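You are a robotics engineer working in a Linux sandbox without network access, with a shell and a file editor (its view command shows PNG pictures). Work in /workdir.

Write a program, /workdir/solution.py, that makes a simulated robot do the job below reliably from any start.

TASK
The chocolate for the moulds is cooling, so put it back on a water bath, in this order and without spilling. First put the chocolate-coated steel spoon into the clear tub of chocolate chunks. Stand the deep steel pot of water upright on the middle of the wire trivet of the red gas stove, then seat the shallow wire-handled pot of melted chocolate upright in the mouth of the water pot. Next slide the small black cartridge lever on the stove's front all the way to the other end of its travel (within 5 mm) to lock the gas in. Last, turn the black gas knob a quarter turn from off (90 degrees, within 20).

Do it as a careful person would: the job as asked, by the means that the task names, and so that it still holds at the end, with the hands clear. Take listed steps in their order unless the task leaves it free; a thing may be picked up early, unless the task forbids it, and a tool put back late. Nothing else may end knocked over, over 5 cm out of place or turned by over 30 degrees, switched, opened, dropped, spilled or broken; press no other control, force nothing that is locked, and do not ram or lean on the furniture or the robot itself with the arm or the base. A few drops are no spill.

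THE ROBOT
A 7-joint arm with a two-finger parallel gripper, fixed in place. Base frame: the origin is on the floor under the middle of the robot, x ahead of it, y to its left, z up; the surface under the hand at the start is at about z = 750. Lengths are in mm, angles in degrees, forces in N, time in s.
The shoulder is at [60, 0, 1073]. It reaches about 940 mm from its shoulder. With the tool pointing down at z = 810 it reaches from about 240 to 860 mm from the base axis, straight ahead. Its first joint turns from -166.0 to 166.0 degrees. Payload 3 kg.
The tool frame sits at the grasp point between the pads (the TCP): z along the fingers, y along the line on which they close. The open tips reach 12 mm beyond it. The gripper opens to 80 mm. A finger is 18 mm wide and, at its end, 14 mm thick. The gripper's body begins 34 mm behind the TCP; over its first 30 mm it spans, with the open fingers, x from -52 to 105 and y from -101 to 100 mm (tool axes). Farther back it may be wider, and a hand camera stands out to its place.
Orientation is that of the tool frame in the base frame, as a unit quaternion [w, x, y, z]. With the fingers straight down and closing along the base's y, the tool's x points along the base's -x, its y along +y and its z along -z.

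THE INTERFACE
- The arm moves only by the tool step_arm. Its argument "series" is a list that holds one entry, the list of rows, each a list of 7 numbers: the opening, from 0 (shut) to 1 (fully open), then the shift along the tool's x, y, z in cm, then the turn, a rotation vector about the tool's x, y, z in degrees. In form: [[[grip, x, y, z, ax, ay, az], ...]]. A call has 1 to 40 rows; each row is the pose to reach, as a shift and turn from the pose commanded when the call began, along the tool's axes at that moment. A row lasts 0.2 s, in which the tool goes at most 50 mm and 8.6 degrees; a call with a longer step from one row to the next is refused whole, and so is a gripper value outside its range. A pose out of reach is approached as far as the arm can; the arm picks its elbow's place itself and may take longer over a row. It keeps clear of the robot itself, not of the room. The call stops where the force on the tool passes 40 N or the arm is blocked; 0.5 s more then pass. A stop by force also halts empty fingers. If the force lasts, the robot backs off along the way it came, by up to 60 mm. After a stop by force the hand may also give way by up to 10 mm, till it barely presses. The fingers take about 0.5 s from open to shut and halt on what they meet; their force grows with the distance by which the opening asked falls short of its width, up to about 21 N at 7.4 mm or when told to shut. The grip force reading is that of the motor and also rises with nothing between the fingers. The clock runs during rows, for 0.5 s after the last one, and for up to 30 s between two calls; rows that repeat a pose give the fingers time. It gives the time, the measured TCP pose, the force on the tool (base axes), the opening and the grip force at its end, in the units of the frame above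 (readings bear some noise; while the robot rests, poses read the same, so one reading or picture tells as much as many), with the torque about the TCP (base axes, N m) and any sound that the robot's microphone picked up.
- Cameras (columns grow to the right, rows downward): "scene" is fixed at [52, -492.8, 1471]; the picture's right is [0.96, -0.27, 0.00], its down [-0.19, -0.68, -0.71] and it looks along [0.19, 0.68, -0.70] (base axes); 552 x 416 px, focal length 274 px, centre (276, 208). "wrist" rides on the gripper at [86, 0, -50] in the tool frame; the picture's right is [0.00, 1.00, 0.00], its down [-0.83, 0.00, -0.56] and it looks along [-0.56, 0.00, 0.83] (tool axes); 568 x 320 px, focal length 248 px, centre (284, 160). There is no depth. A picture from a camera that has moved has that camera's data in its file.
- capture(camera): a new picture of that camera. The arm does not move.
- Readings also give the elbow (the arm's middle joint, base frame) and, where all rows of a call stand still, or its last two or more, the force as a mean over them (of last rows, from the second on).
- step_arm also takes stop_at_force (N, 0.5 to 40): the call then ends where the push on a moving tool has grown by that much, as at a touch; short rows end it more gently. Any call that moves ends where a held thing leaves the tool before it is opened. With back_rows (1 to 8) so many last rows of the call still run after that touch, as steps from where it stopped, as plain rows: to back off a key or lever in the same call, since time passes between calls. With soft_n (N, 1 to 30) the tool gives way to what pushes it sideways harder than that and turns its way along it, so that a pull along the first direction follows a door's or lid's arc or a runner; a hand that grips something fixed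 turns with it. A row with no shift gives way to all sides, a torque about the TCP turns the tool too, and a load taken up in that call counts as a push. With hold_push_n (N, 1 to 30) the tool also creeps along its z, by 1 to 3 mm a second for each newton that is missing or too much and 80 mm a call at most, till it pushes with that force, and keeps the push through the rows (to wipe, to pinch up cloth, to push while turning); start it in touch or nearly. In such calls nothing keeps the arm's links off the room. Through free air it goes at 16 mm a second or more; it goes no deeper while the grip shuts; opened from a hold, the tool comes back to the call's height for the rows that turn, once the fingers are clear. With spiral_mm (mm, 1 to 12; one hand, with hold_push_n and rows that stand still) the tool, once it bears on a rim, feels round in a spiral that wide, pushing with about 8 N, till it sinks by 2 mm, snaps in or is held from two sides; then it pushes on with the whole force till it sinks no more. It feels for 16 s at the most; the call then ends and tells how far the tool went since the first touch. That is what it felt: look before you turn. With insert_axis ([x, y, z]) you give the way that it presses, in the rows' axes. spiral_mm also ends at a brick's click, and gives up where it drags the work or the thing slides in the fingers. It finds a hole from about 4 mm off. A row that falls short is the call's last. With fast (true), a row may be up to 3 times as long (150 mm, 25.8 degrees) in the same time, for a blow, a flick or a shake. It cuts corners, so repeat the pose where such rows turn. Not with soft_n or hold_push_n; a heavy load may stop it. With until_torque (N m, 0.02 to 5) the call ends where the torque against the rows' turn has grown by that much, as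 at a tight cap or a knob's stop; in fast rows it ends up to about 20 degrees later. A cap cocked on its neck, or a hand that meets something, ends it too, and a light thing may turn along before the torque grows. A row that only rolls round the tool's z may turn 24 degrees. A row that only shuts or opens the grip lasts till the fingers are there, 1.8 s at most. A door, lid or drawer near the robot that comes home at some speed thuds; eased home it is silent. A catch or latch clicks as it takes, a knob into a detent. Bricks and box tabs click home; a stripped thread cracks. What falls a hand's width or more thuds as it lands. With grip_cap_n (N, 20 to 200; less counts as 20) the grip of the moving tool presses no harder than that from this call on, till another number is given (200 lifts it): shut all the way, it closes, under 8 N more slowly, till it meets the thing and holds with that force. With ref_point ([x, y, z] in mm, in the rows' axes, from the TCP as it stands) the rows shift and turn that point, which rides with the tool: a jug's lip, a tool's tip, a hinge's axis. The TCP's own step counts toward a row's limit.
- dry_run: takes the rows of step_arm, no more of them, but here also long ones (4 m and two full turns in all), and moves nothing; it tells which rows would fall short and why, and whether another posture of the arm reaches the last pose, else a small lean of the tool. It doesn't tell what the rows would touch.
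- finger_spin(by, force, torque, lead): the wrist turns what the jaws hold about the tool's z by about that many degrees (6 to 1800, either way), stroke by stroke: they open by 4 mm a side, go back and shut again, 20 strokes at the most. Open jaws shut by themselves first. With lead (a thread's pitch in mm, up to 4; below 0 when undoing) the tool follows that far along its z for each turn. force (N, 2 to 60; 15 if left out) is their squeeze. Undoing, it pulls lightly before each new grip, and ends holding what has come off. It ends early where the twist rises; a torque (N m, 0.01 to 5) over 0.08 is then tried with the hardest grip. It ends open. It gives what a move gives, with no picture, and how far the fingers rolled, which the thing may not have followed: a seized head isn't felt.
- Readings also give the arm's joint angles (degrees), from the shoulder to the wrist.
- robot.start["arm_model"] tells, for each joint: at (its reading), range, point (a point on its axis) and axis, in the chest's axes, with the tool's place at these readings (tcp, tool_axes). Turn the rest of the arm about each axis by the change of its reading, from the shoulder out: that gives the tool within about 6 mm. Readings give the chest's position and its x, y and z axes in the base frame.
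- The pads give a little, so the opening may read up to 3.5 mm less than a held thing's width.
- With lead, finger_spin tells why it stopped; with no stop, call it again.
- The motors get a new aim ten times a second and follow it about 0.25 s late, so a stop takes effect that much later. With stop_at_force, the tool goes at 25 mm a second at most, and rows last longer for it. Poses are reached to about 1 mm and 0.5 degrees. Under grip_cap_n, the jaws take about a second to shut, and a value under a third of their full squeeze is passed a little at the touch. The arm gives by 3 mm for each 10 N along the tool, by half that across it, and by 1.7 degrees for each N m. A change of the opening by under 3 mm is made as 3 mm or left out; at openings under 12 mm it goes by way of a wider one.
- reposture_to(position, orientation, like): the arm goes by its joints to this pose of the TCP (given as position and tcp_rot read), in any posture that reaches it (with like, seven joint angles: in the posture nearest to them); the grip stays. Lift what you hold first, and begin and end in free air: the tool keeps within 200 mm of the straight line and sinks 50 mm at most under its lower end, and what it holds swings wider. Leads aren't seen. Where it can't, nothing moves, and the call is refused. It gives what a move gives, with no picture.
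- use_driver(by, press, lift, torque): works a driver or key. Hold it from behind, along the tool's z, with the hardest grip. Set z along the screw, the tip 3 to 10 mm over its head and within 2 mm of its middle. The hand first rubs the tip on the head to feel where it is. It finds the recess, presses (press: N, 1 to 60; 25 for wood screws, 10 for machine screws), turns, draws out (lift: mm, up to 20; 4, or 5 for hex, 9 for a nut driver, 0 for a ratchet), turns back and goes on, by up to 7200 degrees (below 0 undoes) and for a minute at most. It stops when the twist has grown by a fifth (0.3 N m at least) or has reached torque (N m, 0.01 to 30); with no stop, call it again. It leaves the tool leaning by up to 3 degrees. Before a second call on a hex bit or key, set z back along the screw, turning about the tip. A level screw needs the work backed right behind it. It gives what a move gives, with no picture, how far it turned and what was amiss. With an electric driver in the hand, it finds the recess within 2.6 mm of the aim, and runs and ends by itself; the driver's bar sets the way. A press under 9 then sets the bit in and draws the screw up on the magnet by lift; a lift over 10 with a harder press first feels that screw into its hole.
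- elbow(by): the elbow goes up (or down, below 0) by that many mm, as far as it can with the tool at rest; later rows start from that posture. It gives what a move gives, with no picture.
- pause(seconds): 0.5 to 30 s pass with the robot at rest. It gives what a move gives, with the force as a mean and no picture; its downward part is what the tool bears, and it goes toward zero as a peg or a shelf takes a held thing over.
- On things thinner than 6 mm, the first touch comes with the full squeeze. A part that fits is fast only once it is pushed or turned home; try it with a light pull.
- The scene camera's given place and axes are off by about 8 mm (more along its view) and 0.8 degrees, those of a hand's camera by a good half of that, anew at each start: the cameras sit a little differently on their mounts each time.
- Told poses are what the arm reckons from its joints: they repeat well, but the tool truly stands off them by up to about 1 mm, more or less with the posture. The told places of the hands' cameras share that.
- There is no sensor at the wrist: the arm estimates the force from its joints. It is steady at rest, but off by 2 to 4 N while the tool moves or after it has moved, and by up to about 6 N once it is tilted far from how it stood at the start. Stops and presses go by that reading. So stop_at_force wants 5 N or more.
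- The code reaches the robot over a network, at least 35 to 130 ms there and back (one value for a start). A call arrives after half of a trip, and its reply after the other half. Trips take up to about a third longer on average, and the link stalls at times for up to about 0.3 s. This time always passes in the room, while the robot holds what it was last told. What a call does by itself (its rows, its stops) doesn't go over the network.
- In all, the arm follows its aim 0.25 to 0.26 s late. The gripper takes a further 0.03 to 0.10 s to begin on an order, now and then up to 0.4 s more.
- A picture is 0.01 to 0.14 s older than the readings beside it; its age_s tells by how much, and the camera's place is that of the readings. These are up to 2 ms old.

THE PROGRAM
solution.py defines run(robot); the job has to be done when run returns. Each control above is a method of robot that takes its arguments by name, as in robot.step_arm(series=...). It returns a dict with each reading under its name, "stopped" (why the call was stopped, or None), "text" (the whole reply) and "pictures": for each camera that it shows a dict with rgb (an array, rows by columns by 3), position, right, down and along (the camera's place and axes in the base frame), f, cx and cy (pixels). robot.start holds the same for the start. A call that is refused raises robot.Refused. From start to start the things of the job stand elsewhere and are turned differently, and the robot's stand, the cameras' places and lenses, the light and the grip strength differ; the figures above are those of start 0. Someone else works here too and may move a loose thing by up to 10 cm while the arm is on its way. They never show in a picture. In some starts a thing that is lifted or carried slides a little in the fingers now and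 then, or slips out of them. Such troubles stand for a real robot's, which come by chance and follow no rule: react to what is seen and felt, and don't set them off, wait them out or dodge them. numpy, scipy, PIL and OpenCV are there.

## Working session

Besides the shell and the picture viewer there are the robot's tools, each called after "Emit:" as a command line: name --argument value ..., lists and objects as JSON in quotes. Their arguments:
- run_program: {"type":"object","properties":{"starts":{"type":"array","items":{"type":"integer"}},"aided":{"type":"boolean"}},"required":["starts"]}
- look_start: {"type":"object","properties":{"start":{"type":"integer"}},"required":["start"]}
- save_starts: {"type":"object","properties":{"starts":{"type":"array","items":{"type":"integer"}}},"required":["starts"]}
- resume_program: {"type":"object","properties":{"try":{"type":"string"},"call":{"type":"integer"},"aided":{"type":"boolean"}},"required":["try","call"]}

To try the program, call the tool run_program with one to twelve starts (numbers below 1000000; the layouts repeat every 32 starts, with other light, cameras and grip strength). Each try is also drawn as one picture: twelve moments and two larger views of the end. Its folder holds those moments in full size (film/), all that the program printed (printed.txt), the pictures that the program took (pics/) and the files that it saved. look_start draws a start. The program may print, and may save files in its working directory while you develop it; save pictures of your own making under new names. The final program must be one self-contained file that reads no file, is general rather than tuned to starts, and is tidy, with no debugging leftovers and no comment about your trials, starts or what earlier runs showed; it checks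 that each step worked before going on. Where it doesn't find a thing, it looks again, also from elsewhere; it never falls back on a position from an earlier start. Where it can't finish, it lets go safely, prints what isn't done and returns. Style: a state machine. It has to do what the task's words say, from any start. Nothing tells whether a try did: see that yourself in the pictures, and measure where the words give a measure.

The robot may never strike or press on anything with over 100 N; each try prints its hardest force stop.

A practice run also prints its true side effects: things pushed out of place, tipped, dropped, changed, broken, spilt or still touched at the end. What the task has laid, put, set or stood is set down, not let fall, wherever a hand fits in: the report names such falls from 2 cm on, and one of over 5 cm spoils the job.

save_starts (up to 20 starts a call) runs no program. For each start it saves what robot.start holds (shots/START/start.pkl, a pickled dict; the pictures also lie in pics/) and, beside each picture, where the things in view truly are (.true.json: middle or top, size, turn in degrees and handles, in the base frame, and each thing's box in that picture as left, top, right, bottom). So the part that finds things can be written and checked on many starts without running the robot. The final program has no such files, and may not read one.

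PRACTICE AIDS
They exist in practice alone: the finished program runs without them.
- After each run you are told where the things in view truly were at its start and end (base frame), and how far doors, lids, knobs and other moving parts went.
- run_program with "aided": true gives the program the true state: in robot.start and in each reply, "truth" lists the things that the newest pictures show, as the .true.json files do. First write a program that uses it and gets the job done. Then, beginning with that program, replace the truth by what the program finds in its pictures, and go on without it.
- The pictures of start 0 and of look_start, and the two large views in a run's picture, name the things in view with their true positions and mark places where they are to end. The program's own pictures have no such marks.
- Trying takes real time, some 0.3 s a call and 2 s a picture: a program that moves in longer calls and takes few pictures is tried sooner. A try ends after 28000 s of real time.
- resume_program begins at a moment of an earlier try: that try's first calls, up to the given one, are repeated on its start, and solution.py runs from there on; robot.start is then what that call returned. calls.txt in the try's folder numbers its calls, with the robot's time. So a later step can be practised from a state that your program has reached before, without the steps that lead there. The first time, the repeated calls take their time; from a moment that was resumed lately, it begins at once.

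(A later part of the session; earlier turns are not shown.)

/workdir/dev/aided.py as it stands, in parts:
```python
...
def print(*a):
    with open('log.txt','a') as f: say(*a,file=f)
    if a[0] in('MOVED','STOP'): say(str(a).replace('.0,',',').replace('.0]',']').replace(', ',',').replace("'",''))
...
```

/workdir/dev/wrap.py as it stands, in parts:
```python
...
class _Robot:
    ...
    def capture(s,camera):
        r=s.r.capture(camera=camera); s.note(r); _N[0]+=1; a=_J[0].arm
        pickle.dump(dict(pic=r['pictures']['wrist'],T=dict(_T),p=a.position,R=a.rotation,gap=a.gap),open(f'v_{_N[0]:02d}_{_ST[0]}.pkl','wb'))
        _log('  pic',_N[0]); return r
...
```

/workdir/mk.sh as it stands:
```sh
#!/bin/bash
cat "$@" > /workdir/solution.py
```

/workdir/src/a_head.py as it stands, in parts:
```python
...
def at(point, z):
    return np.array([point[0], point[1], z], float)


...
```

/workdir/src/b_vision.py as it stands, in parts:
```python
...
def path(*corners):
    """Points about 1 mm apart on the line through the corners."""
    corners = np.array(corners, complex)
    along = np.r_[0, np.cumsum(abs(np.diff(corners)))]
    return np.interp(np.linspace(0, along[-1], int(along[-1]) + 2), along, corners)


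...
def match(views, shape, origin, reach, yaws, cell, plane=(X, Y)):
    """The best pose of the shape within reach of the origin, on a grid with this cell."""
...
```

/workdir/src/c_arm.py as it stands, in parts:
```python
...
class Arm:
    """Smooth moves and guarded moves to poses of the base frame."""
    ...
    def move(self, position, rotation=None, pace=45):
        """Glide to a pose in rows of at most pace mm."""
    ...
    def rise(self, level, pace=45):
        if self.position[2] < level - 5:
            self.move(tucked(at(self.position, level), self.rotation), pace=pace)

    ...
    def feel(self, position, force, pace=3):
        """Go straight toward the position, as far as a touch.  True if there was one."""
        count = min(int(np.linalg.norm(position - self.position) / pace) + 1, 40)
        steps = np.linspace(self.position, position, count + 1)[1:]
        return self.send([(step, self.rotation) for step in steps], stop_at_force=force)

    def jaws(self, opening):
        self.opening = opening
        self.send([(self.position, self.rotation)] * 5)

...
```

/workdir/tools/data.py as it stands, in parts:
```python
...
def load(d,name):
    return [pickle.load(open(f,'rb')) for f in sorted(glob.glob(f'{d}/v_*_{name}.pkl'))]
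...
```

```bash
cd /workdir && head -12 runs/017_start2026/log.txt | cut -c1-230; head -8 runs/017_start2026/calls.txt | cut -c1-400; grep -n -A3 -B3 "left the tool" runs/017_start2045/log.txt | cut -c1-250; ls runs/017_start2042 | head -20
```

```text
== survey
  step 19  t 4.4 [340.2,75.8,1150] f [-1.6,-1.9,-1.4] gap 79.9 q [-53,-67,43,140,32,105,-43]  
  pic 1
  step 12  t 7.4 [298.4,-167.1,1149] f [-0.3,0.8,0.7] gap 79.9 q [-84,-54,34,142,23,96,-29]  
  pic 2
  step 8  t 9.6 [513.5,-210.9,1151] f [-1.6,1.2,0.4] gap 79.9 q [-101,-22,67,113,19,82,-16]  
  pic 3
  step 8  t 11.8 [558.9,0.2,1149.4] f [-0.9,-1.1,-0.4] gap 79.9 q [-83,-29,70,113,25,85,-21]  
  pic 4
  step 8  t 14.0 [514,212.1,1150.8] f [-0.6,-1.1,-0.4] gap 79.9 q [-62,-35,71,112,31,88,-25]  
  pic 5
    match stove 5 reach 650 [866,-274,834] 0.0 0.47
1 4.4 s step_arm
2 4.4 s capture
3 7.4 s step_arm
4 7.4 s capture
5 9.6 s step_arm
6 9.6 s capture
7 11.8 s step_arm
8 11.9 s capture
85-  step 22 8 t 116.9 [304.1,-447.6,824.4] f [-0.1,0.4,0.8] gap 43.9 q [-48,20,-12,135,10,26,-25]  
86-  step 5  t 118.7 [304.4,-447.3,825.5] f [0.8,1,2.8] gap 5.1 q [-49,20,-12,135,11,26,-26]  
87-  step 8  t 120.9 [304.4,-447.2,854.2] f [-0.9,-0.3,-6.5] gap 4.4 q [-46,16,-14,136,7,29,-22]  ([327,-397,822],46,5)
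88:  step 11  t 122.6 [304.6,-446.5,909.4] f [-0.2,1.2,-0.6] gap 0.0 q [-45,8,-16,135,3,37,-20] stopped in row 6: the held thing left the tool; the commanded pose is  ([310,-414,797],46,0)
89:SETBACK a move was stopped: stopped in row 6: the held thing left the tool; the commanded pose is now the measured one
90-  step 5  t 124.2 [304.6,-446.5,909.4] f [-0.3,1,-0.6] gap 0.0 q [-45,8,-16,135,3,37,-20]  ([310,-414,797],46,0)
91-  step 5  t 126.0 [304.6,-446.5,909.4] f [-0.4,1,-0.7] gap 20.1 q [-45,8,-16,135,3,37,-20]  
92-  step 6  t 127.9 [304.5,-446.7,948.9] f [-1.1,0.6,-1] gap 20.1 q [-45,4,-16,134,1,42,-18]  
--
114-  step 22 8 t 156.4 [284.2,-469.1,824.1] f [-0.5,-0.3,-0.7] gap 43.9 q [-54,21,-10,133,9,26,-27]  
115-  step 5  t 158.2 [284.2,-468.7,825.3] f [1.1,0.7,1.1] gap 4.8 q [-54,21,-9,133,10,27,-28]  
116-  step 8  t 160.4 [283.6,-468.3,854.4] f [-0.4,0.3,-6.2] gap 4.4 q [-52,17,-12,134,6,30,-25]  ([306,-418,823],47,4)
117:  step 11  t 162.2 [283.7,-468.4,922.7] f [-0.1,0.9,-0.2] gap 0.0 q [-51,8,-13,133,3,39,-23] stopped in row 6: the held thing left the tool; the commanded pose is  ([295,-427,797],47,0)
118:SETBACK a move was stopped: stopped in row 6: the held thing left the tool; the commanded pose is now the measured one
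119-  step 5  t 163.9 [283.5,-468.4,922.6] f [0,0.8,0] gap 0.0 q [-51,8,-13,133,3,39,-23]  ([295,-427,797],47,0)
120-  step 5  t 165.7 [283.5,-468.4,922.6] f [-0.1,0.7,0] gap 20.1 q [-51,8,-13,133,3,39,-23]  
121-  step 6  t 167.5 [283.5,-468.6,962.5] f [0.6,1,-0.9] gap 20.1 q [-51,4,-14,132,2,45,-22]  
calls.txt
film
film.png
log.txt
pics
printed.txt
solution.py
v_01_survey.pkl
v_02_survey.pkl
v_03_survey.pkl
v_04_survey.pkl
v_05_survey.pkl
v_06_survey.pkl
v_07_survey.pkl
v_08_survey.pkl
v_09_survey.pkl
v_10_take_spoon.pkl
v_11_take_spoon.pkl
v_12_take_spoon.pkl
v_13_lay_spoon.pkl
```

```bash
cd /workdir && cat tools/data.py; cat tools/ev.py; ls shots; python3 -c "
import json,glob
f=sorted(glob.glob('shots/10/pics/*scene*.true.json'))[0]
d=json.load(open(f))
for t in (d if isinstance(d,list) else d.get('things',d)):
    print(json.dumps(t)[:600])
"
```

```text
import glob,pickle,os,re
def runs(pat='0*'): return sorted(d for d in glob.glob('/workdir/runs/'+pat) if os.path.exists(d+'/v_01_survey.pkl'))
def load(d,name):
    return [pickle.load(open(f,'rb')) for f in sorted(glob.glob(f'{d}/v_*_{name}.pkl'))]
import numpy as np
from scipy.spatial.transform import Rotation as Ro
def way(d): return np.array([np.cos(np.radians(d)),np.sin(np.radians(d)),0])
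def fixed(d,v):
    x=pickle.load(open('/workdir/tmp/ba.pkl','rb'))[os.path.basename(d)]
    p=dict(v['pic']); A=np.stack([p['right'],p['down'],p['along']],1)
    p['position']=p['position']+A@x[:3]; A=A@Ro.from_rotvec(np.radians(x[3:])).as_matrix()
    p['right'],p['down'],p['along']=A.T; return p
def at(p,z): return np.array([p[0],p[1],z],float)
def spoon(T): t=T['dessert spoon']; return np.array(t['centre']),t['yaw']+180
def tub(T): t=T['chocolate chunk tub']; return at(t['centre'],838),t['yaw']+180
def water(T): t=T['steel water pot']; h=t['yaw']+90; return np.array(t['centre'])-18*way(h)+[0,0,47],h
def melt(T): t=T['melting pot']; h=t['yaw']+270; return np.array(t['centre'])-41*way(h)+[0,0,22],h
def trivet(T): return np.array(T['stove trivet']['top']),-1
import sys,time; sys.path.insert(0,'/workdir/tools')
import data as D, pickle, os, numpy as np
exec(open('/workdir/src/a_head.py').read()+open('/workdir/src/b_vision.py').read())
BA=pickle.load(open('/workdir/tmp/ba.pkl','rb'))
_m={}
def mount(d):
    if d not in _m: _m[d]=Mount([v['pic'] for v in D.load(d,'survey')])
    return _m[d]
def views(d,*names): return [View(v['pic'],v['gap'],mount(d)) for n in names for v in D.load(d,n)]
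def T(d,name): return D.load(d,name)[-1]['T']
def melt(T): c,h=D.melt(T); return c+2.5*way(h),h
def stove(T): return at(np.array(T['stove trivet']['top'])+8*way(-1)-31*way(89),834),-1
def trivet(T): return np.array(T['stove trivet']['top'])+[5.5,1.5,-2],0
TR={SPOON.name:D.spoon,TUB.name:D.tub,WATER_POT.name:D.water,MELTING_POT.name:melt,STOVE.name:stove,TRIVET.name:trivet}
0
1
10
11
12
13
14
15
16
17
18
19
2
20
21
22
23
24
25
26
27
28
29
3
30
31
4
5
6
7
8
9
{"name": "dessert spoon", "centre": [678.0, -151.0, 764.0], "size": [175.0, 37.0, 16.0], "yaw": -89.0, "tilt": 1, "foot_top_z": [755.0, 774.0], "box": [272, 224, 305, 262]}
{"name": "chocolate chunk tub", "centre": [894.0, 95.0, 794.0], "size": [190.0, 138.0, 88.0], "yaw": -85.0, "tilt": 0, "foot_top_z": [750.0, 838.0], "box": [272, 147, 323, 193]}
{"name": "steel water pot", "centre": [303.0, -172.0, 797.0], "size": [117.0, 153.0, 94.0], "yaw": -4.0, "tilt": 0, "foot_top_z": [750.0, 844.0], "box": [149, 280, 206, 339]}
{"name": "stove trivet", "top": [856.0, -249.0, 865.0], "size": [130.0, 130.0], "yaw": -90.0}
{"name": "melting pot", "centre": [639.0, 142.0, 784.0], "size": [131.0, 268.0, 69.0], "yaw": -100.0, "tilt": 0, "foot_top_z": [750.0, 819.0], "box": [201, 172, 269, 201]}
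{"name": "water bath", "top": [302.0, -191.0, 790.0], "size": [80.0, 80.0], "yaw": 18.0}
{"name": "cartridge lever", "centre": [719.0, -413.0, 818.0], "handles": [[714.0, -413.0, 818.0]], "moves": "slides", "axis": [0.0, 0.0, -1.0], "now": 0.0, "shut_open": [0.0, 34.0], "box": [351, 289, 361, 299]}
{"name": "gas knob", "centre": [719.0, -357.0, 798.0], "handles": [[710.0, -357.0, 798.0]], "moves": "turns", "axis": [1.0, -0.02, 0.0], "pivot": [728.0, -357.0, 798.0], "now": 0.0, "shut_open": [0.0, 170.0], "box": [332, 272, 349, 288]}
{"name": "glossy mould", "centre": [671.0, 313.0, 753.0], "size": [107.0, 224.0, 7.0], "yaw": -83.0, "tilt": 0, "foot_top_z": [750.0, 757.0], "box": [200, 155, 250, 186]}
{"name": "gold pouch", "centre": [597.0, 424.0, 750.0], "corners": [[669.0, 455.0, 750.0], [541.0, 477.0, 747.0], [526.0, 393.0, 750.0], [654.0, 370.0, 750.0]], "top_z": 751.0, "own_corners": [[541.0, 477.0, 747.0], [526.0, 393.0, 750.0], [654.0, 370.0, 750.0], [669.0, 455.0, 750.0]], "lies_open": 1.0}
{"name": "gold pouch", "centre": [602.0, 426.0, 750.0], "corners": [[676.0, 451.0, 750.0], [550.0, 484.0, 747.0], [528.0, 401.0, 750.0], [654.0, 368.0, 750.0]], "top_z": 752.0, "own_corners": [[550.0, 484.0, 747.0], [528.0, 401.0, 750.0], [654.0, 368.0, 750.0], [676.0, 451.0, 750.0]], "lies_open": 1.0}
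{"name": "gold pouch", "centre": [606.0, 427.0, 751.0], "corners": [[681.0, 448.0, 750.0], [558.0, 488.0, 746.0], [531.0, 407.0, 751.0], [654.0, 366.0, 750.0]], "top_z": 752.0, "own_corners": [[558.0, 488.0, 746.0], [531.0, 407.0, 751.0], [654.0, 366.0, 750.0], [681.0, 448.0, 750.0]], "lies_open": 1.0}
{"name": "gold pouch", "centre": [611.0, 427.0, 751.0], "corners": [[688.0, 441.0, 750.0], [568.0, 492.0, 747.0], [534.0, 413.0, 751.0], [654.0, 362.0, 750.0]], "top_z": 752.0, "own_corners": [[568.0, 492.0, 747.0], [534.0, 413.0, 751.0], [654.0, 362.0, 750.0], [688.0, 441.0, 750.0]], "lies_open": 1.0, "box": [189, 154, 218, 169]}
```

Emit:
save_starts --starts '[2026,2042,2045,2044,42,74,106]'

```text
shots/2026: start.pkl, pics/000_scene.true.json, pics/000_wrist.true.json
shots/2042: start.pkl, pics/000_scene.true.json, pics/000_wrist.true.json
shots/2045: start.pkl, pics/000_scene.true.json, pics/000_wrist.true.json
shots/2044: start.pkl, pics/000_scene.true.json, pics/000_wrist.true.json
shots/42: start.pkl, pics/000_scene.true.json, pics/000_wrist.true.json
shots/74: start.pkl, pics/000_scene.true.json, pics/000_wrist.true.json
shots/106: start.pkl, pics/000_scene.true.json, pics/000_wrist.true.json
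```

```bash
cd /workdir && python3 -c "
import pickle
for s in [10,42,74,106,2026,26,2042,29,2045,28,2044]:
    d=pickle.load(open(f'shots/{s}/start.pkl','rb'))
    print(s,d['position'],d['tcp_rot'],d['joint angles'],d['elbow'])
print(d['arm_model'])
print(d.keys())
"

```

```text
10 [485.6, 211.7, 1120.2] [0.0, 0.0, 1.0, 0.0] [25.1, -14.4, 1.3, 127.1, 0.3, 67.3, 26.2] [60.0, 2.0, 1400.0]
42 [402.6, -74.5, 1101.3] [0.0, 0.0, 1.0, 0.0] [-10.4, -37.1, -1.6, 148.9, -1.1, 68.1, -11.3] [-63.0, 19.9, 1375.1]
74 [403.9, 75.9, 1145.9] [0.001, -0.002, 1.0, 0.0] [10.0, -37.8, 2.0, 142.9, 1.2, 74.8, 11.1] [-66.9, -20.2, 1373.1]
106 [520.0, -26.0, 1071.7] [-0.001, 0.0, 1.0, 0.0] [-1.2, -14.8, -1.9, 134.8, -0.5, 60.0, -2.8] [58.9, -2.9, 1400.1]
2026 [219.5, -438.0, 1067.1] [0.0, 0.0, 1.0, 0.0] [-66.8, -13.6, -3.0, 134.4, -0.8, 59.2, -69.3] [58.0, -7.0, 1399.9]
26 [397.0, -293.0, 1138.6] [0.0, 0.0, 1.0, 0.001] [7.6, -27.9, -41.7, 129.1, -18.9, 73.4, -25.0] [-25.0, -67.2, 1381.1]
2042 [354.0, -331.3, 1080.3] [0.0, 0.001, 1.0, 0.001] [3.3, -27.7, -47.1, 136.1, -21.9, 65.3, -30.6] [-32.8, -66.0, 1379.0]
29 [491.9, -187.0, 1135.3] [0.0, 0.0, 1.0, 0.0] [-1.1, -16.7, -20.2, 126.1, -6.1, 69.8, -18.4] [43.0, -28.0, 1398.0]
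2045 [452.7, -58.9, 1169.0] [0.0, 0.0, 1.0, 0.001] [-6.4, -29.4, -1.7, 133.4, -0.8, 76.0, -7.8] [-23.0, 7.0, 1389.1]
28 [410.4, -35.8, 1141.6] [0.0, 0.001, 1.0, 0.0] [-2.6, -37.7, -2.6, 143.5, -1.7, 74.2, -4.2] [-67.9, 2.2, 1372.8]
2044 [384.0, 278.3, 1156.3] [0.0, 0.0, 1.0, 0.0] [39.2, -23.9, 1.2, 130.7, 0.5, 73.2, 40.2] [18.0, -31.9, 1394.8]
{'at': [39.25, -23.86, 1.24, 130.66, 0.52, 73.17, 40.2], 'range': [[-164.0, 164.0], [-99.0, 99.0], [-164.0, 164.0], [6.0, 174.0], [-164.0, 164.0], [-33.0, 179.0], [-209.0, 119.0]], 'point': [[60.0, 0.0, 0.0], [60.0, 0.0, 0.0], [-39.0, -80.9, 289.0], [18.3, -31.7, 322.4], [316.7, 221.6, 290.3], [316.7, 221.6, 290.3], [383.9, 278.5, 183.3]], 'axis': [[0.0, 0.0, 1.0], [-0.6327, 0.7744, 0.0], [-0.3132, -0.2559, 0.9146], [-0.6478, 0.7617, -0.0087], [0.7308, 0.6182, -0.2893], [-0.6459, 0.7635, 0.0], [0.0002, 0.0001, -1.0]], 'slides': [False, False, False, False, False, False, False], 'tcp': [383.9, 278.5, 83.3], 'tool_axes': [[-1.0, -0.0006, -0.0002], [-0.0006, 1.0, 0.0001], [0.0002, 0.0001, -1.0]]}
dict_keys(['stopped', 'text', 'clock', 'position', 'tcp_rot', 'contact_force', 'wrist_torque', 'finger_gap', 'gripper_force', 'joint angles', 'elbow', 'chest position', 'chest axes', 'pictures', 'arm_model'])
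```

```bash
cd /workdir && sed -n 54,64p runs/017_start2042/calls.txt; cat dev/rel.py; cat > dev/lift.py <<'EOF'

def run(robot):
    arm = Arm(robot); arm.opening = 0
    orig = robot.step_arm
    class R:
        Refused = robot.Refused
        def step_arm(s, **kw):
            r = orig(**kw)
            o = [t for t in r.get('truth') or [] if t['name'] == 'steel water pot']
            print(r['clock'], r['position'], 'f', r['contact_force'], 'tq', r['wrist_torque'], 'gap', r['finger_gap'], 'gf', r['gripper_force'], (r['stopped'] or '')[:50], o and (o[0]['centre'], o[0]['tilt']))
            return r
    arm.robot = R()
    print(robot.start['gripper_force'], robot.start['finger_gap'])
    try:
        for k in range(12):
            arm.move(arm.position + 12 * Z, pace=4)
    except Setback as e:
        print(e)
EOF
./mk.sh src/*.py dev/lift.py
```

```text
54 111.2 s step_arm
55 111.3 s capture
56 112.9 s step_arm
57 118.0 s step_arm
58 119.8 s step_arm
59 122.0 s step_arm
60 123.7 s step_arm
61 125.3 s step_arm
62 127.2 s step_arm
63 129.0 s step_arm
64 130.2 s step_arm

def run(robot):
    ang,near,back,op=PARAM
    a=Arm(robot); a.opening=0; c=np.array([844,246,837.]); across=96; heading=across-ang
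    p=c-near*way(across-90)-back*way(heading)+11*Z; R=tool(heading,28,heading-90)
    def show(tag):
        r=robot.step_arm(series=[[[a.opening/80,0,0,0,0,0,0]]]); T={t['name']:t for t in robot.capture(camera='wrist')['truth']}
        print(tag,r['position'],r['contact_force'],[[T[k][x] for x in('centre','yaw','tilt')] for k in('dessert spoon','pointed chocolate chunk') if k in T])
    a.move(p+40*Z,R,20); a.feel(p-12*Z,5); show('down'); a.jaws(op); show('open'); a.rise(a.position[2]+65,12); show('up')
```

Emit:
resume_program --try "017_start2042" --call 58 --aided true

```text
start 2042: the program ran to its end; ended at 131 s after 7 calls; force stops 0; side effects: something was spilt; picture: runs/019_start2042/film.png
truly, at the start (base frame, mm): dessert spoon middle [628.0, -201.0, 764.0], turned -89.0 degrees; chocolate chunk tub middle [844.0, 46.0, 794.0], turned -84.0 degrees; steel water pot middle [354.0, -462.0, 797.0], turned 34.0 degrees; stove trivet top [806.0, -299.0, 865.0], turned -90.0 degrees; melting pot middle [588.0, 93.0, 784.0], turned -100.0 degrees; water bath top [364.0, -478.0, 790.0], turned 56.0 degrees; cartridge lever middle [669.0, -463.0, 818.0], slid to 0.0 (shut 0.0, open 34.0); gas knob middle [669.0, -407.0, 798.0], turned to 0.0 degrees (shut 0.0, open 170.0); chopping board middle [608.0, -375.0, 754.0], turned -93.0 degrees
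truly, at the end (base frame, mm): dessert spoon middle [841.0, 48.0, 825.0], turned -97.0 degrees; chocolate chunk tub middle [844.0, 46.0, 794.0], turned -85.0 degrees; steel water pot middle [357.0, -461.0, 797.0], turned 60.0 degrees; stove trivet top [806.0, -299.0, 865.0], turned -90.0 degrees; melting pot middle [588.0, 93.0, 784.0], turned -100.0 degrees; water bath top [373.0, -470.0, 790.0], turned 82.0 degrees; cartridge lever middle [669.0, -463.0, 818.0], slid to 0.0 (shut 0.0, open 34.0); gas knob middle [669.0, -407.0, 798.0], turned to 0.0 degrees (shut 0.0, open 170.0); chopping board middle [608.0, -375.0, 754.0], turned -93.0 degrees; foil wrapper middle [668.0, -627.0, 751.0], its own corners [[619.0, -619.0, 751.0], [647.0, -672.0, 751.0], [717.0, -635.0, 750.0], [689.0, -582.0, 751.0]], 100% lying open; foil wrapper middle [671.0, -633.0, 751.0], its own corners [[621.0, -637.0, 751.0], [661.0, -682.0, 751.0], [721.0, -629.0, 751.0], [681.0, -584.0, 751.0]], 100% lying open; foil wrapper middle [674.0, -635.0, 751.0], its own corners [[624.0, -633.0, 751.0], [658.0, -682.0, 751.0], [724.0, -637.0, 751.0], [690.0, -588.0, 751.0]], 100% lying open; label sheet middle [703.0, -666.0, 750.0], its own corners [[501.0, -522.0, 750.0], [507.0, -819.0, 751.0], [905.0, -810.0, 750.0], [899.0, -513.0, 750.0]], 100% lying open; cartridge cover middle [817.0, -460.0, 832.0], turned to -0.0 degrees (shut 0.0, open 100.0); portable gas stove middle [810.0, -327.0, 806.0], turned -91.0 degrees; wire trivet middle [812.0, -291.0, 853.0], turned -90.0 degrees
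truly, parts that move: cartridge lever slides from 0 (shut) to 34 (open) mm: 0 at the start, 0 to 0 on the way, 0 at the end; gas knob turns from 0 (shut) to 170 (open) degrees: 0 at the start, 0 to 0 on the way, 0 at the end; cartridge cover turns from 0 (shut) to 100 (open) degrees: -0 at the start, -0 to -0 on the way, -0 at the end
43.3 4.9
121.4 [410.8, -447.5, 834.7] f [-1.4, 0.3, -5.2] tq [0.26, -0.38, 0.05] gap 4.3 gf 43.2  ([357.0, -461.0, 803.0], 5)
122.8 [410.2, -447.5, 839.0] f [-0.9, 0.4, -5.2] tq [0.24, -0.34, 0.0] gap 4.3 gf 42.6  ([356.0, -462.0, 809.0], 3)
124.4 [410.4, -448.2, 851.1] f [-1.2, -0.5, -4.9] tq [0.38, -0.29, -0.02] gap 4.3 gf 43.1  ([356.0, -463.0, 821.0], 3)
126.0 [410.6, -447.7, 863.7] f [-0.9, 0.3, -5.2] tq [0.16, -0.25, 0.01] gap 4.3 gf 42.8  ([357.0, -462.0, 833.0], 3)
127.7 [410.9, -448.0, 875.9] f [-0.4, 0.0, -4.5] tq [0.1, -0.05, 0.09] gap 4.3 gf 42.8  ([365.0, -459.0, 807.0], 14)
129.4 [410.4, -447.9, 887.1] f [-2.0, 1.1, -3.7] tq [0.14, -0.33, 0.11] gap 4.6 gf 42.9  ([373.0, -453.0, 812.0], 23)
130.6 [410.5, -447.1, 897.2] f [-0.9, -0.5, 0.7] tq [0.21, -0.24, 0.21] gap 0.0 gf 32.5 stopped in row 4: the held thing left the tool; th ([357.0, -461.0, 797.0], 0)
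a move was stopped: stopped in row 4: the held thing left the tool; the commanded pose is now the measured one
```

```bash
cd /workdir && cat tools/mont.py; ls runs/019_start2042 runs/019_start2042/film runs/019_start2042/pics | head -60; cat runs/019_start2042/printed.txt | tail -5; cat runs/017_start2042/printed.txt
```

```text
import sys,pickle,cv2,numpy as np,glob
def load(f):
    if f.endswith('.pkl'):
        return pickle.load(open(f,'rb'))['pic']['rgb'][:,:,::-1].copy()
    return cv2.imread(f)
def mont(files,out,cols=2,scale=1.5,flip=True):
    ims=[]
    for f in files:
        im=load(f) if isinstance(f,str) else f
        if flip: im=im[::-1,::-1].copy()
        im=cv2.resize(im,None,fx=scale,fy=scale,interpolation=cv2.INTER_CUBIC)
        if isinstance(f,str): cv2.putText(im,f.split('/')[-1][:-4],(5,15),0,0.5,(0,255,255),1)
        ims.append(im)
    h=max(i.shape[0] for i in ims); w=max(i.shape[1] for i in ims)
    ims=[cv2.copyMakeBorder(i,0,h-i.shape[0],0,w-i.shape[1],0) for i in ims]
    while len(ims)%cols: ims.append(np.zeros_like(ims[0]))
    cv2.imwrite(out,np.vstack([np.hstack(ims[i:i+cols]) for i in range(0,len(ims),cols)]))
if __name__=='__main__':
    mont(sys.argv[5:],sys.argv[1],int(sys.argv[2]),float(sys.argv[3]),int(sys.argv[4]))
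runs/019_start2042:
calls.txt
film
film.png
printed.txt
solution.py

runs/019_start2042/film:
00_0s.png
01_14s.png
02_29s.png
03_39s.png
04_49s.png
05_66s.png
06_73s.png
07_84s.png
08_97s.png
09_111s.png
10_118s.png
11_131s.png
126.0 [410.6, -447.7, 863.7] f [-0.9, 0.3, -5.2] tq [0.16, -0.25, 0.01] gap 4.3 gf 42.8  ([357.0, -462.0, 833.0], 3)
127.7 [410.9, -448.0, 875.9] f [-0.4, 0.0, -4.5] tq [0.1, -0.05, 0.09] gap 4.3 gf 42.8  ([365.0, -459.0, 807.0], 14)
129.4 [410.4, -447.9, 887.1] f [-2.0, 1.1, -3.7] tq [0.14, -0.33, 0.11] gap 4.6 gf 42.9  ([373.0, -453.0, 812.0], 23)
130.6 [410.5, -447.1, 897.2] f [-0.9, -0.5, 0.7] tq [0.21, -0.24, 0.21] gap 0.0 gf 32.5 stopped in row 4: the held thing left the tool; th ([357.0, -461.0, 797.0], 0)
a move was stopped: stopped in row 4: the held thing left the tool; the commanded pose is now the measured one
take_water_pot: a move was stopped: stopped in row 7: the held thing left the tool; the commanded pose is now the measured one
Done.ls: cannot access 'runs/019_start2042/pics': No such file or directory
```

View /workdir/runs/019_start2042/film.png

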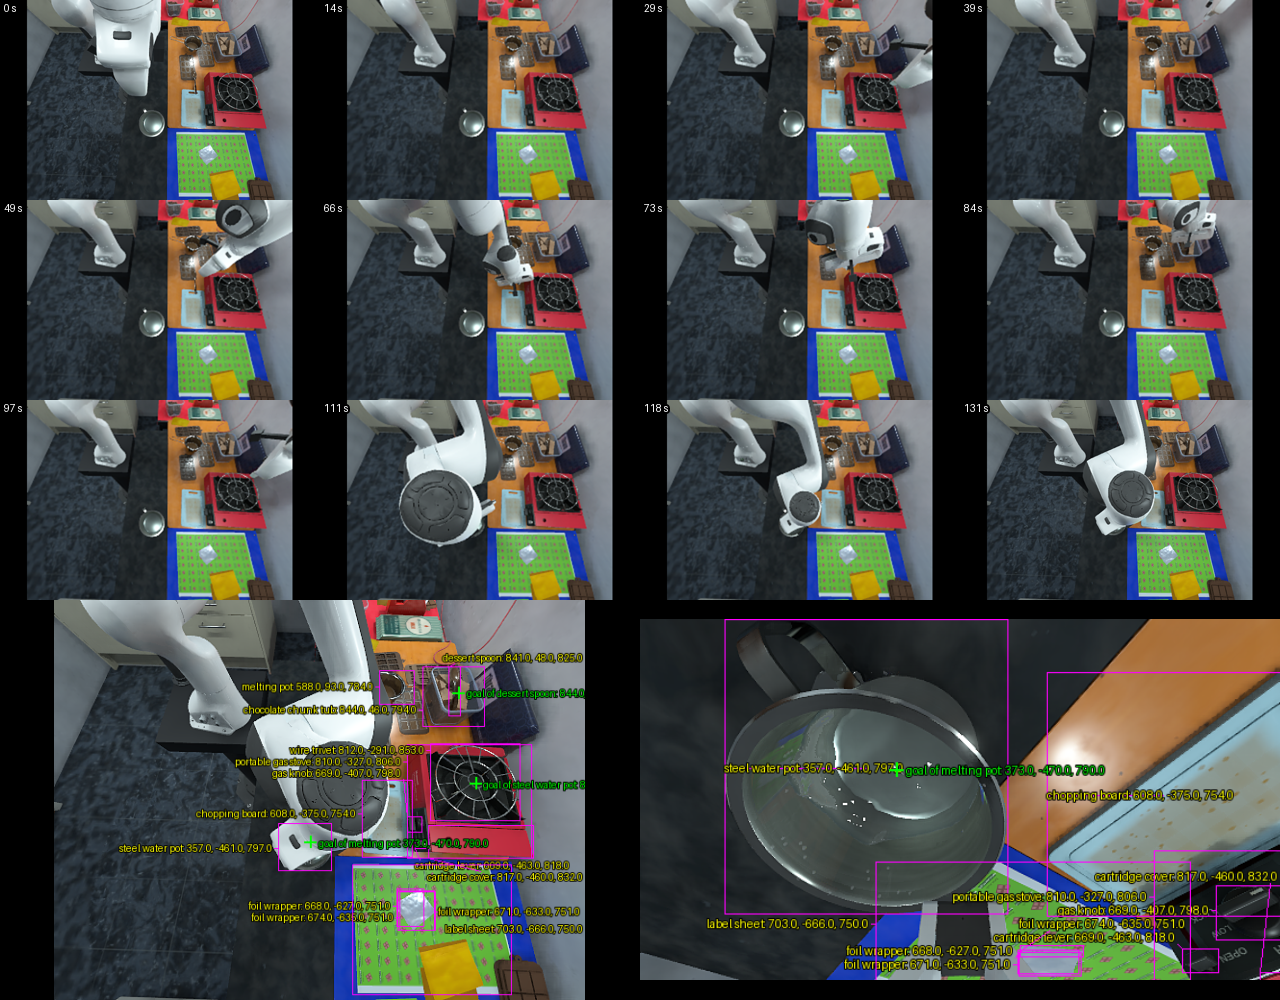

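```bash
cd /workdir && cat > dev/lift.py <<'EOF'

def run(robot):
    import pickle
    arm = Arm(robot); arm.opening = 0
    orig = robot.step_arm; last = [None]
    class R:
        Refused = robot.Refused
        def step_arm(s, **kw):
            r = orig(**kw)
            o = [t for t in r.get('truth') or [] if t['name'] == 'steel water pot']
            last[0] = o[0]
            print(r['clock'], r['position'], 'f', r['contact_force'], 'tq', r['wrist_torque'], 'gap', r['finger_gap'], 'gf', r['gripper_force'], (r['stopped'] or '')[:50], o and (o[0]['centre'], o[0]['tilt']), list(r.get('pictures', {})), r['text'][-90:].replace('\n', ' ') if 'sound' in r['text'] else '')
            return r
    arm.robot = R(); z0 = arm.position[2]
    try:
        for k in range(12):
            arm.move(arm.position + 12 * Z, pace=4)
            pickle.dump(dict(pic=robot.capture(camera='wrist')['pictures']['wrist'], p=arm.position, R=arm.rotation), open(f'l_{k:02d}.pkl', 'wb'))
            if last[0]['tilt'] > 8: break
        arm.feel(at(arm.position, z0), 6)
        arm.jaws(44)
        arm.rise(arm.position[2] + 65, 12)
    except Setback as e:
        print(e)
EOF
./mk.sh src/*.py dev/lift.py
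```

```text
(no output)
```

Emit:
resume_program --try "017_start2042" --call 58 --aided true

```text
start 2042: the program ran to its end; ended at 156 s after 28 calls; force stops 0; side effects: none; picture: runs/020_start2042/film.png
truly, at the start (base frame, mm): dessert spoon middle [628.0, -201.0, 764.0], turned -89.0 degrees; chocolate chunk tub middle [844.0, 46.0, 794.0], turned -84.0 degrees; steel water pot middle [354.0, -462.0, 797.0], turned 34.0 degrees; stove trivet top [806.0, -299.0, 865.0], turned -90.0 degrees; melting pot middle [588.0, 93.0, 784.0], turned -100.0 degrees; water bath top [364.0, -478.0, 790.0], turned 56.0 degrees; cartridge lever middle [669.0, -463.0, 818.0], slid to 0.0 (shut 0.0, open 34.0); gas knob middle [669.0, -407.0, 798.0], turned to 0.0 degrees (shut 0.0, open 170.0); chopping board middle [608.0, -375.0, 754.0], turned -93.0 degrees
truly, at the end (base frame, mm): dessert spoon middle [841.0, 48.0, 825.0], turned -97.0 degrees; chocolate chunk tub middle [844.0, 46.0, 794.0], turned -85.0 degrees; steel water pot middle [357.0, -462.0, 797.0], turned 35.0 degrees; stove trivet top [806.0, -299.0, 865.0], turned -90.0 degrees; melting pot middle [588.0, 93.0, 784.0], turned -100.0 degrees; water bath top [367.0, -478.0, 790.0], turned 57.0 degrees; cartridge lever middle [669.0, -463.0, 818.0], slid to 0.0 (shut 0.0, open 34.0); gas knob middle [669.0, -407.0, 798.0], turned to 0.0 degrees (shut 0.0, open 170.0); chopping board middle [608.0, -375.0, 754.0], turned -93.0 degrees; foil wrapper middle [668.0, -627.0, 751.0], its own corners [[619.0, -619.0, 751.0], [647.0, -672.0, 751.0], [717.0, -635.0, 750.0], [689.0, -582.0, 751.0]], 100% lying open; foil wrapper middle [671.0, -633.0, 751.0], its own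 corners [[621.0, -637.0, 751.0], [661.0, -682.0, 751.0], [721.0, -629.0, 751.0], [681.0, -584.0, 751.0]], 100% lying open; foil wrapper middle [674.0, -635.0, 751.0], its own corners [[624.0, -633.0, 751.0], [658.0, -682.0, 751.0], [724.0, -637.0, 751.0], [690.0, -588.0, 751.0]], 100% lying open; label sheet middle [703.0, -666.0, 750.0], its own corners [[501.0, -522.0, 750.0], [507.0, -819.0, 751.0], [905.0, -810.0, 750.0], [899.0, -513.0, 750.0]], 100% lying open; cartridge cover middle [817.0, -460.0, 832.0], turned to -0.0 degrees (shut 0.0, open 100.0); portable gas stove middle [810.0, -327.0, 806.0], turned -91.0 degrees; wire trivet middle [812.0, -291.0, 853.0], turned -90.0 degrees
truly, parts that move: cartridge lever slides from 0 (shut) to 34 (open) mm: 0 at the start, 0 to 0 on the way, 0 at the end; gas knob turns from 0 (shut) to 170 (open) degrees: 0 at the start, 0 to 0 on the way, 0 at the end; cartridge cover turns from 0 (shut) to 100 (open) degrees: -0 at the start, -0 to -0 on the way, -0 at the end
121.4 [410.5, -447.0, 834.6] f [-1.2, -0.1, -4.8] tq [0.3, -0.37, 0.02] gap 4.3 gf 43.2  ([357.0, -461.0, 803.0], 5) [] 
123.0 [410.8, -448.3, 839.2] f [-0.9, 0.5, -5.2] tq [0.22, -0.26, -0.07] gap 4.3 gf 42.6  ([356.0, -463.0, 809.0], 3) [] 
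124.7 [410.8, -447.6, 851.9] f [-1.6, -0.7, -5.4] tq [0.43, -0.47, 0.06] gap 4.3 gf 43.2  ([356.0, -462.0, 822.0], 3) [] 
126.5 [410.9, -448.2, 863.2] f [-0.5, 0.4, -4.2] tq [0.34, -0.28, 0.19] gap 4.3 gf 43.2  ([356.0, -463.0, 833.0], 3) [] 
128.2 [410.6, -447.9, 875.6] f [-1.3, 0.8, -6.0] tq [0.26, -0.39, 0.07] gap 4.3 gf 43.0  ([356.0, -462.0, 846.0], 3) [] 
130.0 [409.9, -447.8, 887.3] f [0.0, 0.9, -4.7] tq [0.27, -0.38, 0.07] gap 4.3 gf 43.4  ([356.0, -462.0, 858.0], 3) [] 
131.7 [410.6, -447.7, 899.4] f [-0.5, 0.1, -3.3] tq [0.24, -0.38, 0.04] gap 4.3 gf 43.3  ([356.0, -462.0, 870.0], 3) [] 
133.5 [410.3, -447.2, 911.0] f [-0.3, 0.6, -4.6] tq [0.27, -0.39, -0.01] gap 4.3 gf 43.9  ([356.0, -462.0, 881.0], 3) [] 
135.2 [410.3, -447.9, 923.1] f [-0.2, 0.3, -6.3] tq [0.23, -0.35, 0.0] gap 4.3 gf 43.4  ([356.0, -462.0, 893.0], 3) [] 
136.9 [410.4, -447.7, 935.6] f [-0.1, -1.2, -5.6] tq [0.4, -0.31, 0.0] gap 4.3 gf 42.5  ([356.0, -462.0, 906.0], 3) [] 
138.7 [410.4, -448.1, 947.4] f [-1.3, 0.0, -5.0] tq [0.38, -0.34, 0.23] gap 4.3 gf 42.8  ([356.0, -463.0, 918.0], 3) [] 
140.4 [410.4, -447.7, 959.1] f [-2.3, -0.9, -5.6] tq [0.35, -0.47, 0.23] gap 4.3 gf 42.8  ([356.0, -462.0, 929.0], 3) [] 
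142.2 [410.1, -447.4, 971.4] f [-0.7, 0.8, -5.6] tq [0.17, -0.26, 0.07] gap 4.3 gf 43.3  ([356.0, -462.0, 941.0], 3) [] 
151.5 [410.8, -448.3, 827.8] f [-0.7, 0.6, -3.4] tq [0.22, -0.07, 0.18] gap 4.3 gf 42.6 stopped in row 40: the force on the tool changed b ([356.0, -463.0, 799.0], 2) [] 
153.3 [410.5, -448.4, 827.9] f [-1.3, 0.5, -0.3] tq [0.11, -0.11, 0.17] gap 44.4 gf 0.0  ([357.0, -462.0, 797.0], 0) [] 
155.7 [409.8, -448.1, 892.8] f [-0.6, 0.5, -0.6] tq [-0.1, -0.11, 0.07] gap 44.4 gf 0.0  ([357.0, -462.0, 797.0], 0) []
```

```bash
cd /workdir && ls runs | tr '\n' ' '; echo; sed -n 1,60p runs/013_start1018/printed.txt | cut -c1-200 | grep -n -i -A14 "water" | head -50
```

```text
002_start1 004_start0 005_start0 006_start0 007_start0 008_start0 009_start0 010_start0 011_start0 012_start1 012_start2 012_start3 012_start4 012_start5 012_start6 012_start7 012_start8 013_start1018 013_start109 013_start1119 013_start1220 013_start210 013_start311 013_start412 013_start513 013_start614 013_start715 013_start816 013_start917 014_start2001 015_start2001 016_start2001 017_start2026 017_start2027 017_start2042 017_start2043 017_start2044 017_start2045 019_start2042 020_start2042 
```

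```bash
cd /workdir && cut -c1-220 runs/013_start1018/printed.txt | head -70; sed -n 1,40p dev/core.py
```

```text
import numpy as np, cv2, pickle, json
from scipy.spatial.transform import Rotation as Rot

def unit(v):
    v=np.asarray(v,float); return v/np.linalg.norm(v)
def rot(axis,deg): return Rot.from_rotvec(unit(axis)*np.radians(deg)).as_matrix()
X,Y,Z=np.eye(3)
DOWN=np.diag([-1.,1.,-1.])
def tool(heading=0,lean=0,roll=0):
    """fingers lean outward toward heading; roll about own z"""
    return rot(Z,heading)@rot(Y,-lean)@DOWN@rot(Z,roll)
CAM_P=np.array([86.,0,-50]); CAM_A=unit([-0.5625,0,0.8269])
def view(target,dist,R):
    return np.asarray(target,float)-R@(CAM_A*dist+CAM_P)
class Arm:
    def __init__(s,robot):
        s.robot=robot; s.r=robot.start; s.grip=1.0 if robot.start['finger_gap']>70 else 0.0; s.n=0
    @property
    def p(s): return np.array(s.r['position'],float)
    @property
    def R(s):
        w,x,y,z=s.r['tcp_rot']; return Rot.from_quat([x,y,z,w]).as_matrix()
    @property
    def f(s): return np.array(s.r['contact_force'],float)
    def rows(s,p,R,step=40,turn=7,grip=None,ease=True):
        d=s.R.T@(np.asarray(p,float)-s.p); w=np.degrees(Rot.from_matrix(s.R.T@R).as_rotvec())
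        k=1.571 if ease else 1
        n=max(1,int(np.ceil(k*max(np.linalg.norm(d)/step,np.linalg.norm(w)/turn))))
        t=np.arange(1,n+1)/n
        if ease: t=(1-np.cos(np.pi*t))/2
        g=s.grip if grip is None else grip
        return [[g,*(d*u/10),*(w*u)] for u in t]
    def move(s,p,R=None,step=45,turn=8,grip=None,ease=True,**kw):
        if R is None: R=s.R
        if grip is not None: s.grip=grip
        while True:
            rows=s.rows(p,R,step,turn,ease=ease)
            s.r=s.robot.step_arm(series=[[list(map(float,r)) for r in rows[:40]]],**kw)
            if len(rows)<=40 or s.r['stopped']: break
        return s.r['stopped']
```

```bash
cd /workdir && ls runs/013_start1018 | head; cut -c1-200 runs/013_start1018/log.txt | head -60
```

```text
calls.txt
film
film.png
log.txt
pics
printed.txt
solution.py
v_01_survey.pkl
v_02_survey.pkl
v_03_survey.pkl
scene cam [ 399.9 -643.8 1470. ]
sp down   t 31.4 p [627.2,-220.7,774] f [1.8,-1.1,0.2] gap 26.3 gf 0.0 q [-46,41,20,126,-16,-9,-108] | [[628,-201,764],-89,1]
sp shut   t 33.0 p [627.2,-220.7,773.9] f [1.7,-0.9,0.3] gap 1.9 gf 32.4 q [-46,41,20,126,-16,-9,-108] | [[623,-202,769],-82,63]
sp up     t 37.2 p [626.9,-220.6,930.4] f [1,-0.5,-0.9] gap 1.9 gf 31.3 q [-69,22,45,132,-12,8,-109] | [[623,-201,925],-82,63]
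extra 0 608.06393615769
extra 0 608.06393615769
tub over  t 42.8 p [833.7,27.4,872.9] f [2.3,0.1,0.4] gap 1.9 gf 31.9 q [-3,45,5,91,-32,20,-47] | [[835,47,867],-97,63]
tub down  t 46.3 p [833.8,28.2,846.4] f [1.3,-0.6,3.6] gap 1.9 gf 32.1 q [-3,48,4,90,-32,18,-47] | [[835,48,841],-97,63]
tub open  t 48.3 p [834.2,28.2,850.7] f [1.5,-1.9,6.9] gap 21.1 gf 0.1 q [-3,47,4,90,-32,18,-47] | [[835,47,825],-92,18] | [[864,27,822],-81,8]
SHORT [834.  28. 911.] [832.8  29.1 902.9] [-3.8, 41.4, 6.5, 91.9, -30.6, 22.2, -49.4]
tub up    t 50.5 p [832.8,29.1,902.9] f [0,-0.8,-0.8] gap 21.8 gf 0.0 q [-4,41,6,92,-31,22,-49] | [[835,47,825],-92,17]
spoon end t 54.6 p [770.6,41.4,997.7] f [1.3,0.1,0.2] gap 79.5 gf 0.1 q [-1,30,5,88,-3,57,2] | [[835,47,825],-92,17] | [[844,46,794],-85,0]
SHORT [859.  47. 955.] [819.9  44.  973.3] [1.6, 59.7, 4.5, 38.1, -3.6, 91.2, 1.2]
wp down   t 69.1 p [316.4,-509.5,823] f [1.3,-0.5,0.4] gap 43.7 gf 0.0 q [-45,28,-18,122,16,32,-18] | [[354,-462,797],34,0]
wp shut   t 70.9 p [316.7,-509.3,824.7] f [1.6,0.4,3.1] gap 5.2 gf 31.9 q [-46,28,-17,122,17,32,-19] | [[352,-463,797],34,0]
wp lift   t 73.1 p [316.4,-509.1,853] f [0.7,-0.7,-6] gap 4.4 gf 32.3 q [-43,24,-20,123,13,35,-16] | [[350,-464,821],34,5]
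wp up     t 75.9 p [315.8,-509.3,974.3] f [1.2,1,-5.1] gap 4.4 gf 32.3 q [-41,11,-23,121,6,49,-11] | [[350,-464,943],34,4]
wp over   t 83.1 p [755.1,-276.7,973.3] f [1.1,0.6,-5.2] gap 4.4 gf 32.1 q [-11,40,-15,76,12,61,84] | [[813,-279,945],-21,1]
wp set    t 86.6 p [755.3,-278.9,939.6] f [2.2,-0.1,-3.2] gap 4.4 gf 32.2 q [-11,42,-15,78,12,57,84] TOUCH | [[813,-282,912],-22,0]
wp end    t 90.3 p [755.6,-278.7,1009.2] f [0.6,-0.3,-0.9] gap 44.4 gf 0.0 q [-10,39,-16,73,11,65,85] | [[813,-282,912],-22,0] | [[806,-299,865],-90]
SHORT [ 801. -297. 1068.] [ 777.5 -287.  1076.9] [-21.0, 56.8, -2.6, 29.4, 2.3, 94.5, -0.7]
mp down   t 114.3 p [546.6,100,803.8] f [2.5,-0.4,0.2] gap 62.2 gf 0.0 q [-3,22,11,135,-131,18,-36] | [[587,93,784],-100,2]
mp shut   t 116.1 p [546.4,99.9,803.7] f [1.7,0,-1.1] gap 35.5 gf 31.8 q [-3,22,12,135,-132,18,-35] | [[587,93,784],-100,3]
mp lift   t 118.3 p [547,100.3,833.7] f [1.4,-0.3,-4.1] gap 35.5 gf 32.1 q [-2,17,12,138,-130,19,-36] | [[589,93,816],-100,6]
mp mid    t 125.5 p [604.6,-166.5,1035.4] f [0.7,-0.6,-3.7] gap 35.5 gf 32.2 q [-14,-2,-8,139,-52,7,-122] | [[641,-188,1018],-120,6]
mp over   t 128.5 p [734.2,-257.5,1034.8] f [0.4,-0.3,-2.2] gap 35.1 gf 32.4 q [-23,20,0,111,-26,11,-148] | [[773,-280,1015],-120,5] | [[813,-282,912],-22,0]
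mp set    t 134.4 p [734.6,-257.2,968] f [0.2,-0.4,-2.1] gap 35.1 gf 32.3 q [-18,27,-7,112,-33,3,-141] TOUCH | [[774,-279,948],-119,5] | [[813,-282,912],-22,0]
mp open   t 136.0 p [734.4,-257.9,968.2] f [0.4,-1.1,0.5] gap 62.2 gf 0.1 q [-18,27,-6,112,-33,3,-141] | [[774,-279,948],-119,4]
mp end    t 138.6 p [734.6,-257.9,1057.8] f [0,-1.4,-1.8] gap 62.2 gf 0.1 q [-25,18,3,111,-26,13,-150] | [[773,-279,947],-119,1] | [[813,-282,912],-22,0]
SHORT [ 691. -435.  934.] [ 658.9 -435.4  948.6] [-29.6, 67.2, -11.4, 28.3, -0.4, 100.9, -34.7]
panel     t 154.9 p [608,-435.6,855.5] f [2.1,-0.7,-1.2] gap 79.9 gf 0.1 q [-58,38,22,108,44,13,-84]
lever     t 159.8 p [657.9,-463.6,802.6] f [-0.6,2.8,9.3] gap 0.0 gf 24.9 q [-53,52,18,91,39,15,-80] | [[669,-463,784],34] | [[669,-407,798],0]
SHORT [ 654. -463.  848.] [ 654.3 -462.3  842.4] [-51.8, 46.2, 16.2, 94.4, 37.8, 17.7, -76.2]
knob      t 166.3 p [651.1,-386.3,801] f [1.7,-3.6,0.2] gap 56.2 gf 1.0 q [-54,47,25,104,44,5,-82] | [[669,-463,784],34] | [[669,-407,798],74.3]
pinch     t 170.2 p [651.1,-406.9,799.6] f [-0.5,-1.5,0.1] gap 8.9 gf 31.9 q [-53,48,23,101,44,8,-84] | [[669,-463,784],34] | [[669,-407,798],90]
end       t 176.7 p [501.6,-407.3,999] f [1.8,0.4,-0.5] gap 79.9 gf 0.1 q [-37,13,-6,112,2,55,-44] | [[669,-463,784],34] | [[669,-407,798],90]
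```

```bash
cd /workdir && python3 - <<'EOF'
import glob,re,json
for d in sorted(glob.glob('runs/01[23]_*')):
    out=[]
    for l in open(d+'/log.txt'):
        m=re.match(r'(sp shut|sp up|tub over|wp shut|wp lift|wp up|wp over|mp shut|mp lift|mp mid|mp over)\s+t \S+ p (\S+) .* gap (\S+) gf (\S+) .*?\| (\[\[\S+)',l)
        if m:
            p=json.loads(m[2]); o=json.loads(m[5])
            out.append(f"{m[1].replace(' ','')}:{o[0][2]-p[2]:.0f}/{o[2]}"); gf=m[4]
    print(d[5:],gf,' '.join(out))
EOF
```

```text
Traceback (most recent call last):
  File "<stdin>", line 4, in <module>
FileNotFoundError: [Errno 2] No such file or directory: 'runs/012_start1/log.txt'
```

```bash
cd /workdir && python3 - <<'EOF'
import glob,re,json,os
for d in sorted(glob.glob('runs/01[23]_*')):
    out=[];gf=''
    f=d+'/log.txt' if os.path.exists(d+'/log.txt') else d+'/printed.txt'
    for l in open(f):
        m=re.match(r'(sp shut|sp up|tub over|wp shut|wp lift|wp up|wp over|mp shut|mp lift|mp mid|mp over)\s+t \S+ p (\[.*?\]) .* gap (\S+) gf (\S+) .*?\| .*?(\[\[.*?\].*?\])',l)
        if m:
            p=json.loads(m[2]); o=json.loads(m[5])
            out.append(f"{m[1].replace(' ','')}:{o[0][2]-p[2]:.0f}/{o[2]}"); gf=m[4]
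    print(d[5:],gf,' '.join(out))
EOF
```

```text
012_start1 24.7 spshut:-6/63 spup:-5/63 tubover:-5/63 wpshut:-27/0 wplift:-31/4 wpup:-31/5 wpover:-27/1 mpshut:-19/3 mplift:-17/6 mpmid:-18/6 mpover:-17/6
012_start2 43.6 spshut:-6/63 spup:-6/63 tubover:-6/62 wpshut:-28/0 wplift:-31/5 wpup:-31/4 wpover:-27/1 mpshut:-20/3 mplift:-18/5 mpmid:-18/6 mpover:-18/5
012_start3 26.8 spshut:-6/62 spup:-6/62 tubover:-5/61 wpshut:-28/0 wplift:-31/5 wpup:-31/4 wpover:-27/0 mpshut:-20/3 mplift:-17/6 mpmid:-17/6 mpover:-18/6
012_start4 39.8 spshut:-7/61 spup:-7/61 tubover:-6/58 wpshut:-28/1 wplift:-31/4 wpup:-31/4 wpover:-31/1 mpshut:-19/4 mplift:-16/7 mpmid:-16/7 mpover:-17/6
012_start5 35.0 spshut:-6/63 spup:-6/63 tubover:-6/63 wpshut:-28/0 wplift:-31/4 wpup:-31/4 wpover:-27/1 mpshut:-20/3 mplift:-18/6 mpmid:-18/6 mpover:-18/6
012_start6 28.0 spshut:-6/62 spup:-6/62 tubover:-7/63 wpshut:-28/0 wplift:-31/4 wpup:-36/4 wpover:-32/0 mpshut:-20/3 mplift:-18/5 mpmid:-18/5 mpover:-19/6
012_start7 42.8 spshut:-6/63 spup:-7/63 tubover:-6/59 wpshut:-28/0 wplift:-31/4 wpup:-31/4 wpover:-28/0 mpshut:-20/3 mplift:-18/6 mpmid:-18/6 mpover:-19/6
012_start8 23.9 spshut:-5/64 spup:-6/63 tubover:-6/63 wpshut:-27/0 wplift:-31/4 wpup:-30/4 wpover:-26/0 mpshut:-20/3 mplift:-18/5 mpmid:-18/6 mpover:-18/6
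013_start1018 32.4 spshut:-5/63 spup:-5/63 tubover:-6/63 wpshut:-28/0 wplift:-32/5 wpup:-31/4 wpover:-28/1 mpshut:-20/3 mplift:-18/6 mpmid:-17/6 mpover:-20/5
013_start109 21.3 spshut:-6/62 spup:-5/62 tubover:-6/62 wpshut:-27/0 wplift:-31/4 wpup:-31/4 wpover:-28/0 mpshut:-21/2 mplift:-19/5 mpmid:-19/5 mpover:-25/2
013_start1119 32.6 spshut:-6/64 spup:-6/63 tubover:-6/63 wpshut:-27/0 wplift:-31/4 wpup:-30/4 wpover:-28/1 mpshut:-21/3 mplift:-18/5 mpmid:-18/6 mpover:-18/6
013_start1220 26.8 spshut:-7/62 spup:-6/62 tubover:-6/58 wpshut:-27/0 wplift:-31/5 wpup:-31/4 wpover:-32/0 mpshut:-20/3 mplift:-18/6 mpmid:-18/5 mpover:-18/6
013_start210 39.5 spshut:-6/63 spup:-5/63 tubover:-5/62 wpshut:-27/1 wplift:-30/4 wpup:-30/4 wpover:-27/0 mpshut:-20/2 mplift:-17/6 mpmid:-18/6 mpover:-17/6
013_start311 24.3 spshut:-8/62 spup:-7/62 tubover:-7/62
013_start412 22.0 spshut:-7/62 spup:-6/62 tubover:-6/62 wpshut:-27/0 wplift:-31/4 wpup:-31/5 wpover:-27/1 mpshut:-20/3 mplift:-18/5 mpmid:-17/6 mpover:-18/6
013_start513 39.6 spshut:-7/62 spup:-6/62 tubover:-6/62 wpshut:-28/0 wplift:-32/5 wpup:-31/4 wpover:-28/0 mpshut:-20/3 mplift:-17/6 mpmid:-18/5 mpover:-18/6
013_start614 30.8 spshut:-6/63 spup:-6/63 tubover:-6/62 wpshut:-27/0 wplift:-31/4 wpup:-31/4 wpover:-27/0 mpshut:-20/3 mplift:-18/6 mpmid:-18/6 mpover:-18/6
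013_start715 29.0 spshut:-7/63 spup:-7/63 tubover:-7/62 wpshut:-27/1 wplift:-31/5 wpup:-32/4 wpover:-28/1 mpshut:-20/3 mplift:-18/6 mpmid:-18/6 mpover:-18/6
013_start816 44.6 spshut:-5/63 spup:-5/63 tubover:-6/62 wpshut:-27/1 wplift:-31/5 wpup:-31/4 wpover:-27/0 mpshut:-20/3 mplift:-18/6 mpmid:-19/5 mpover:-18/6
013_start917 26.7 spshut:-7/63 spup:-7/62 tubover:-8/63 wpshut:-28/0 wplift:-31/5 wpup:-30/4 wpover:-26/0 mpshut:-20/3 mplift:-18/6 mpmid:-17/6 mpover:-18/6
```

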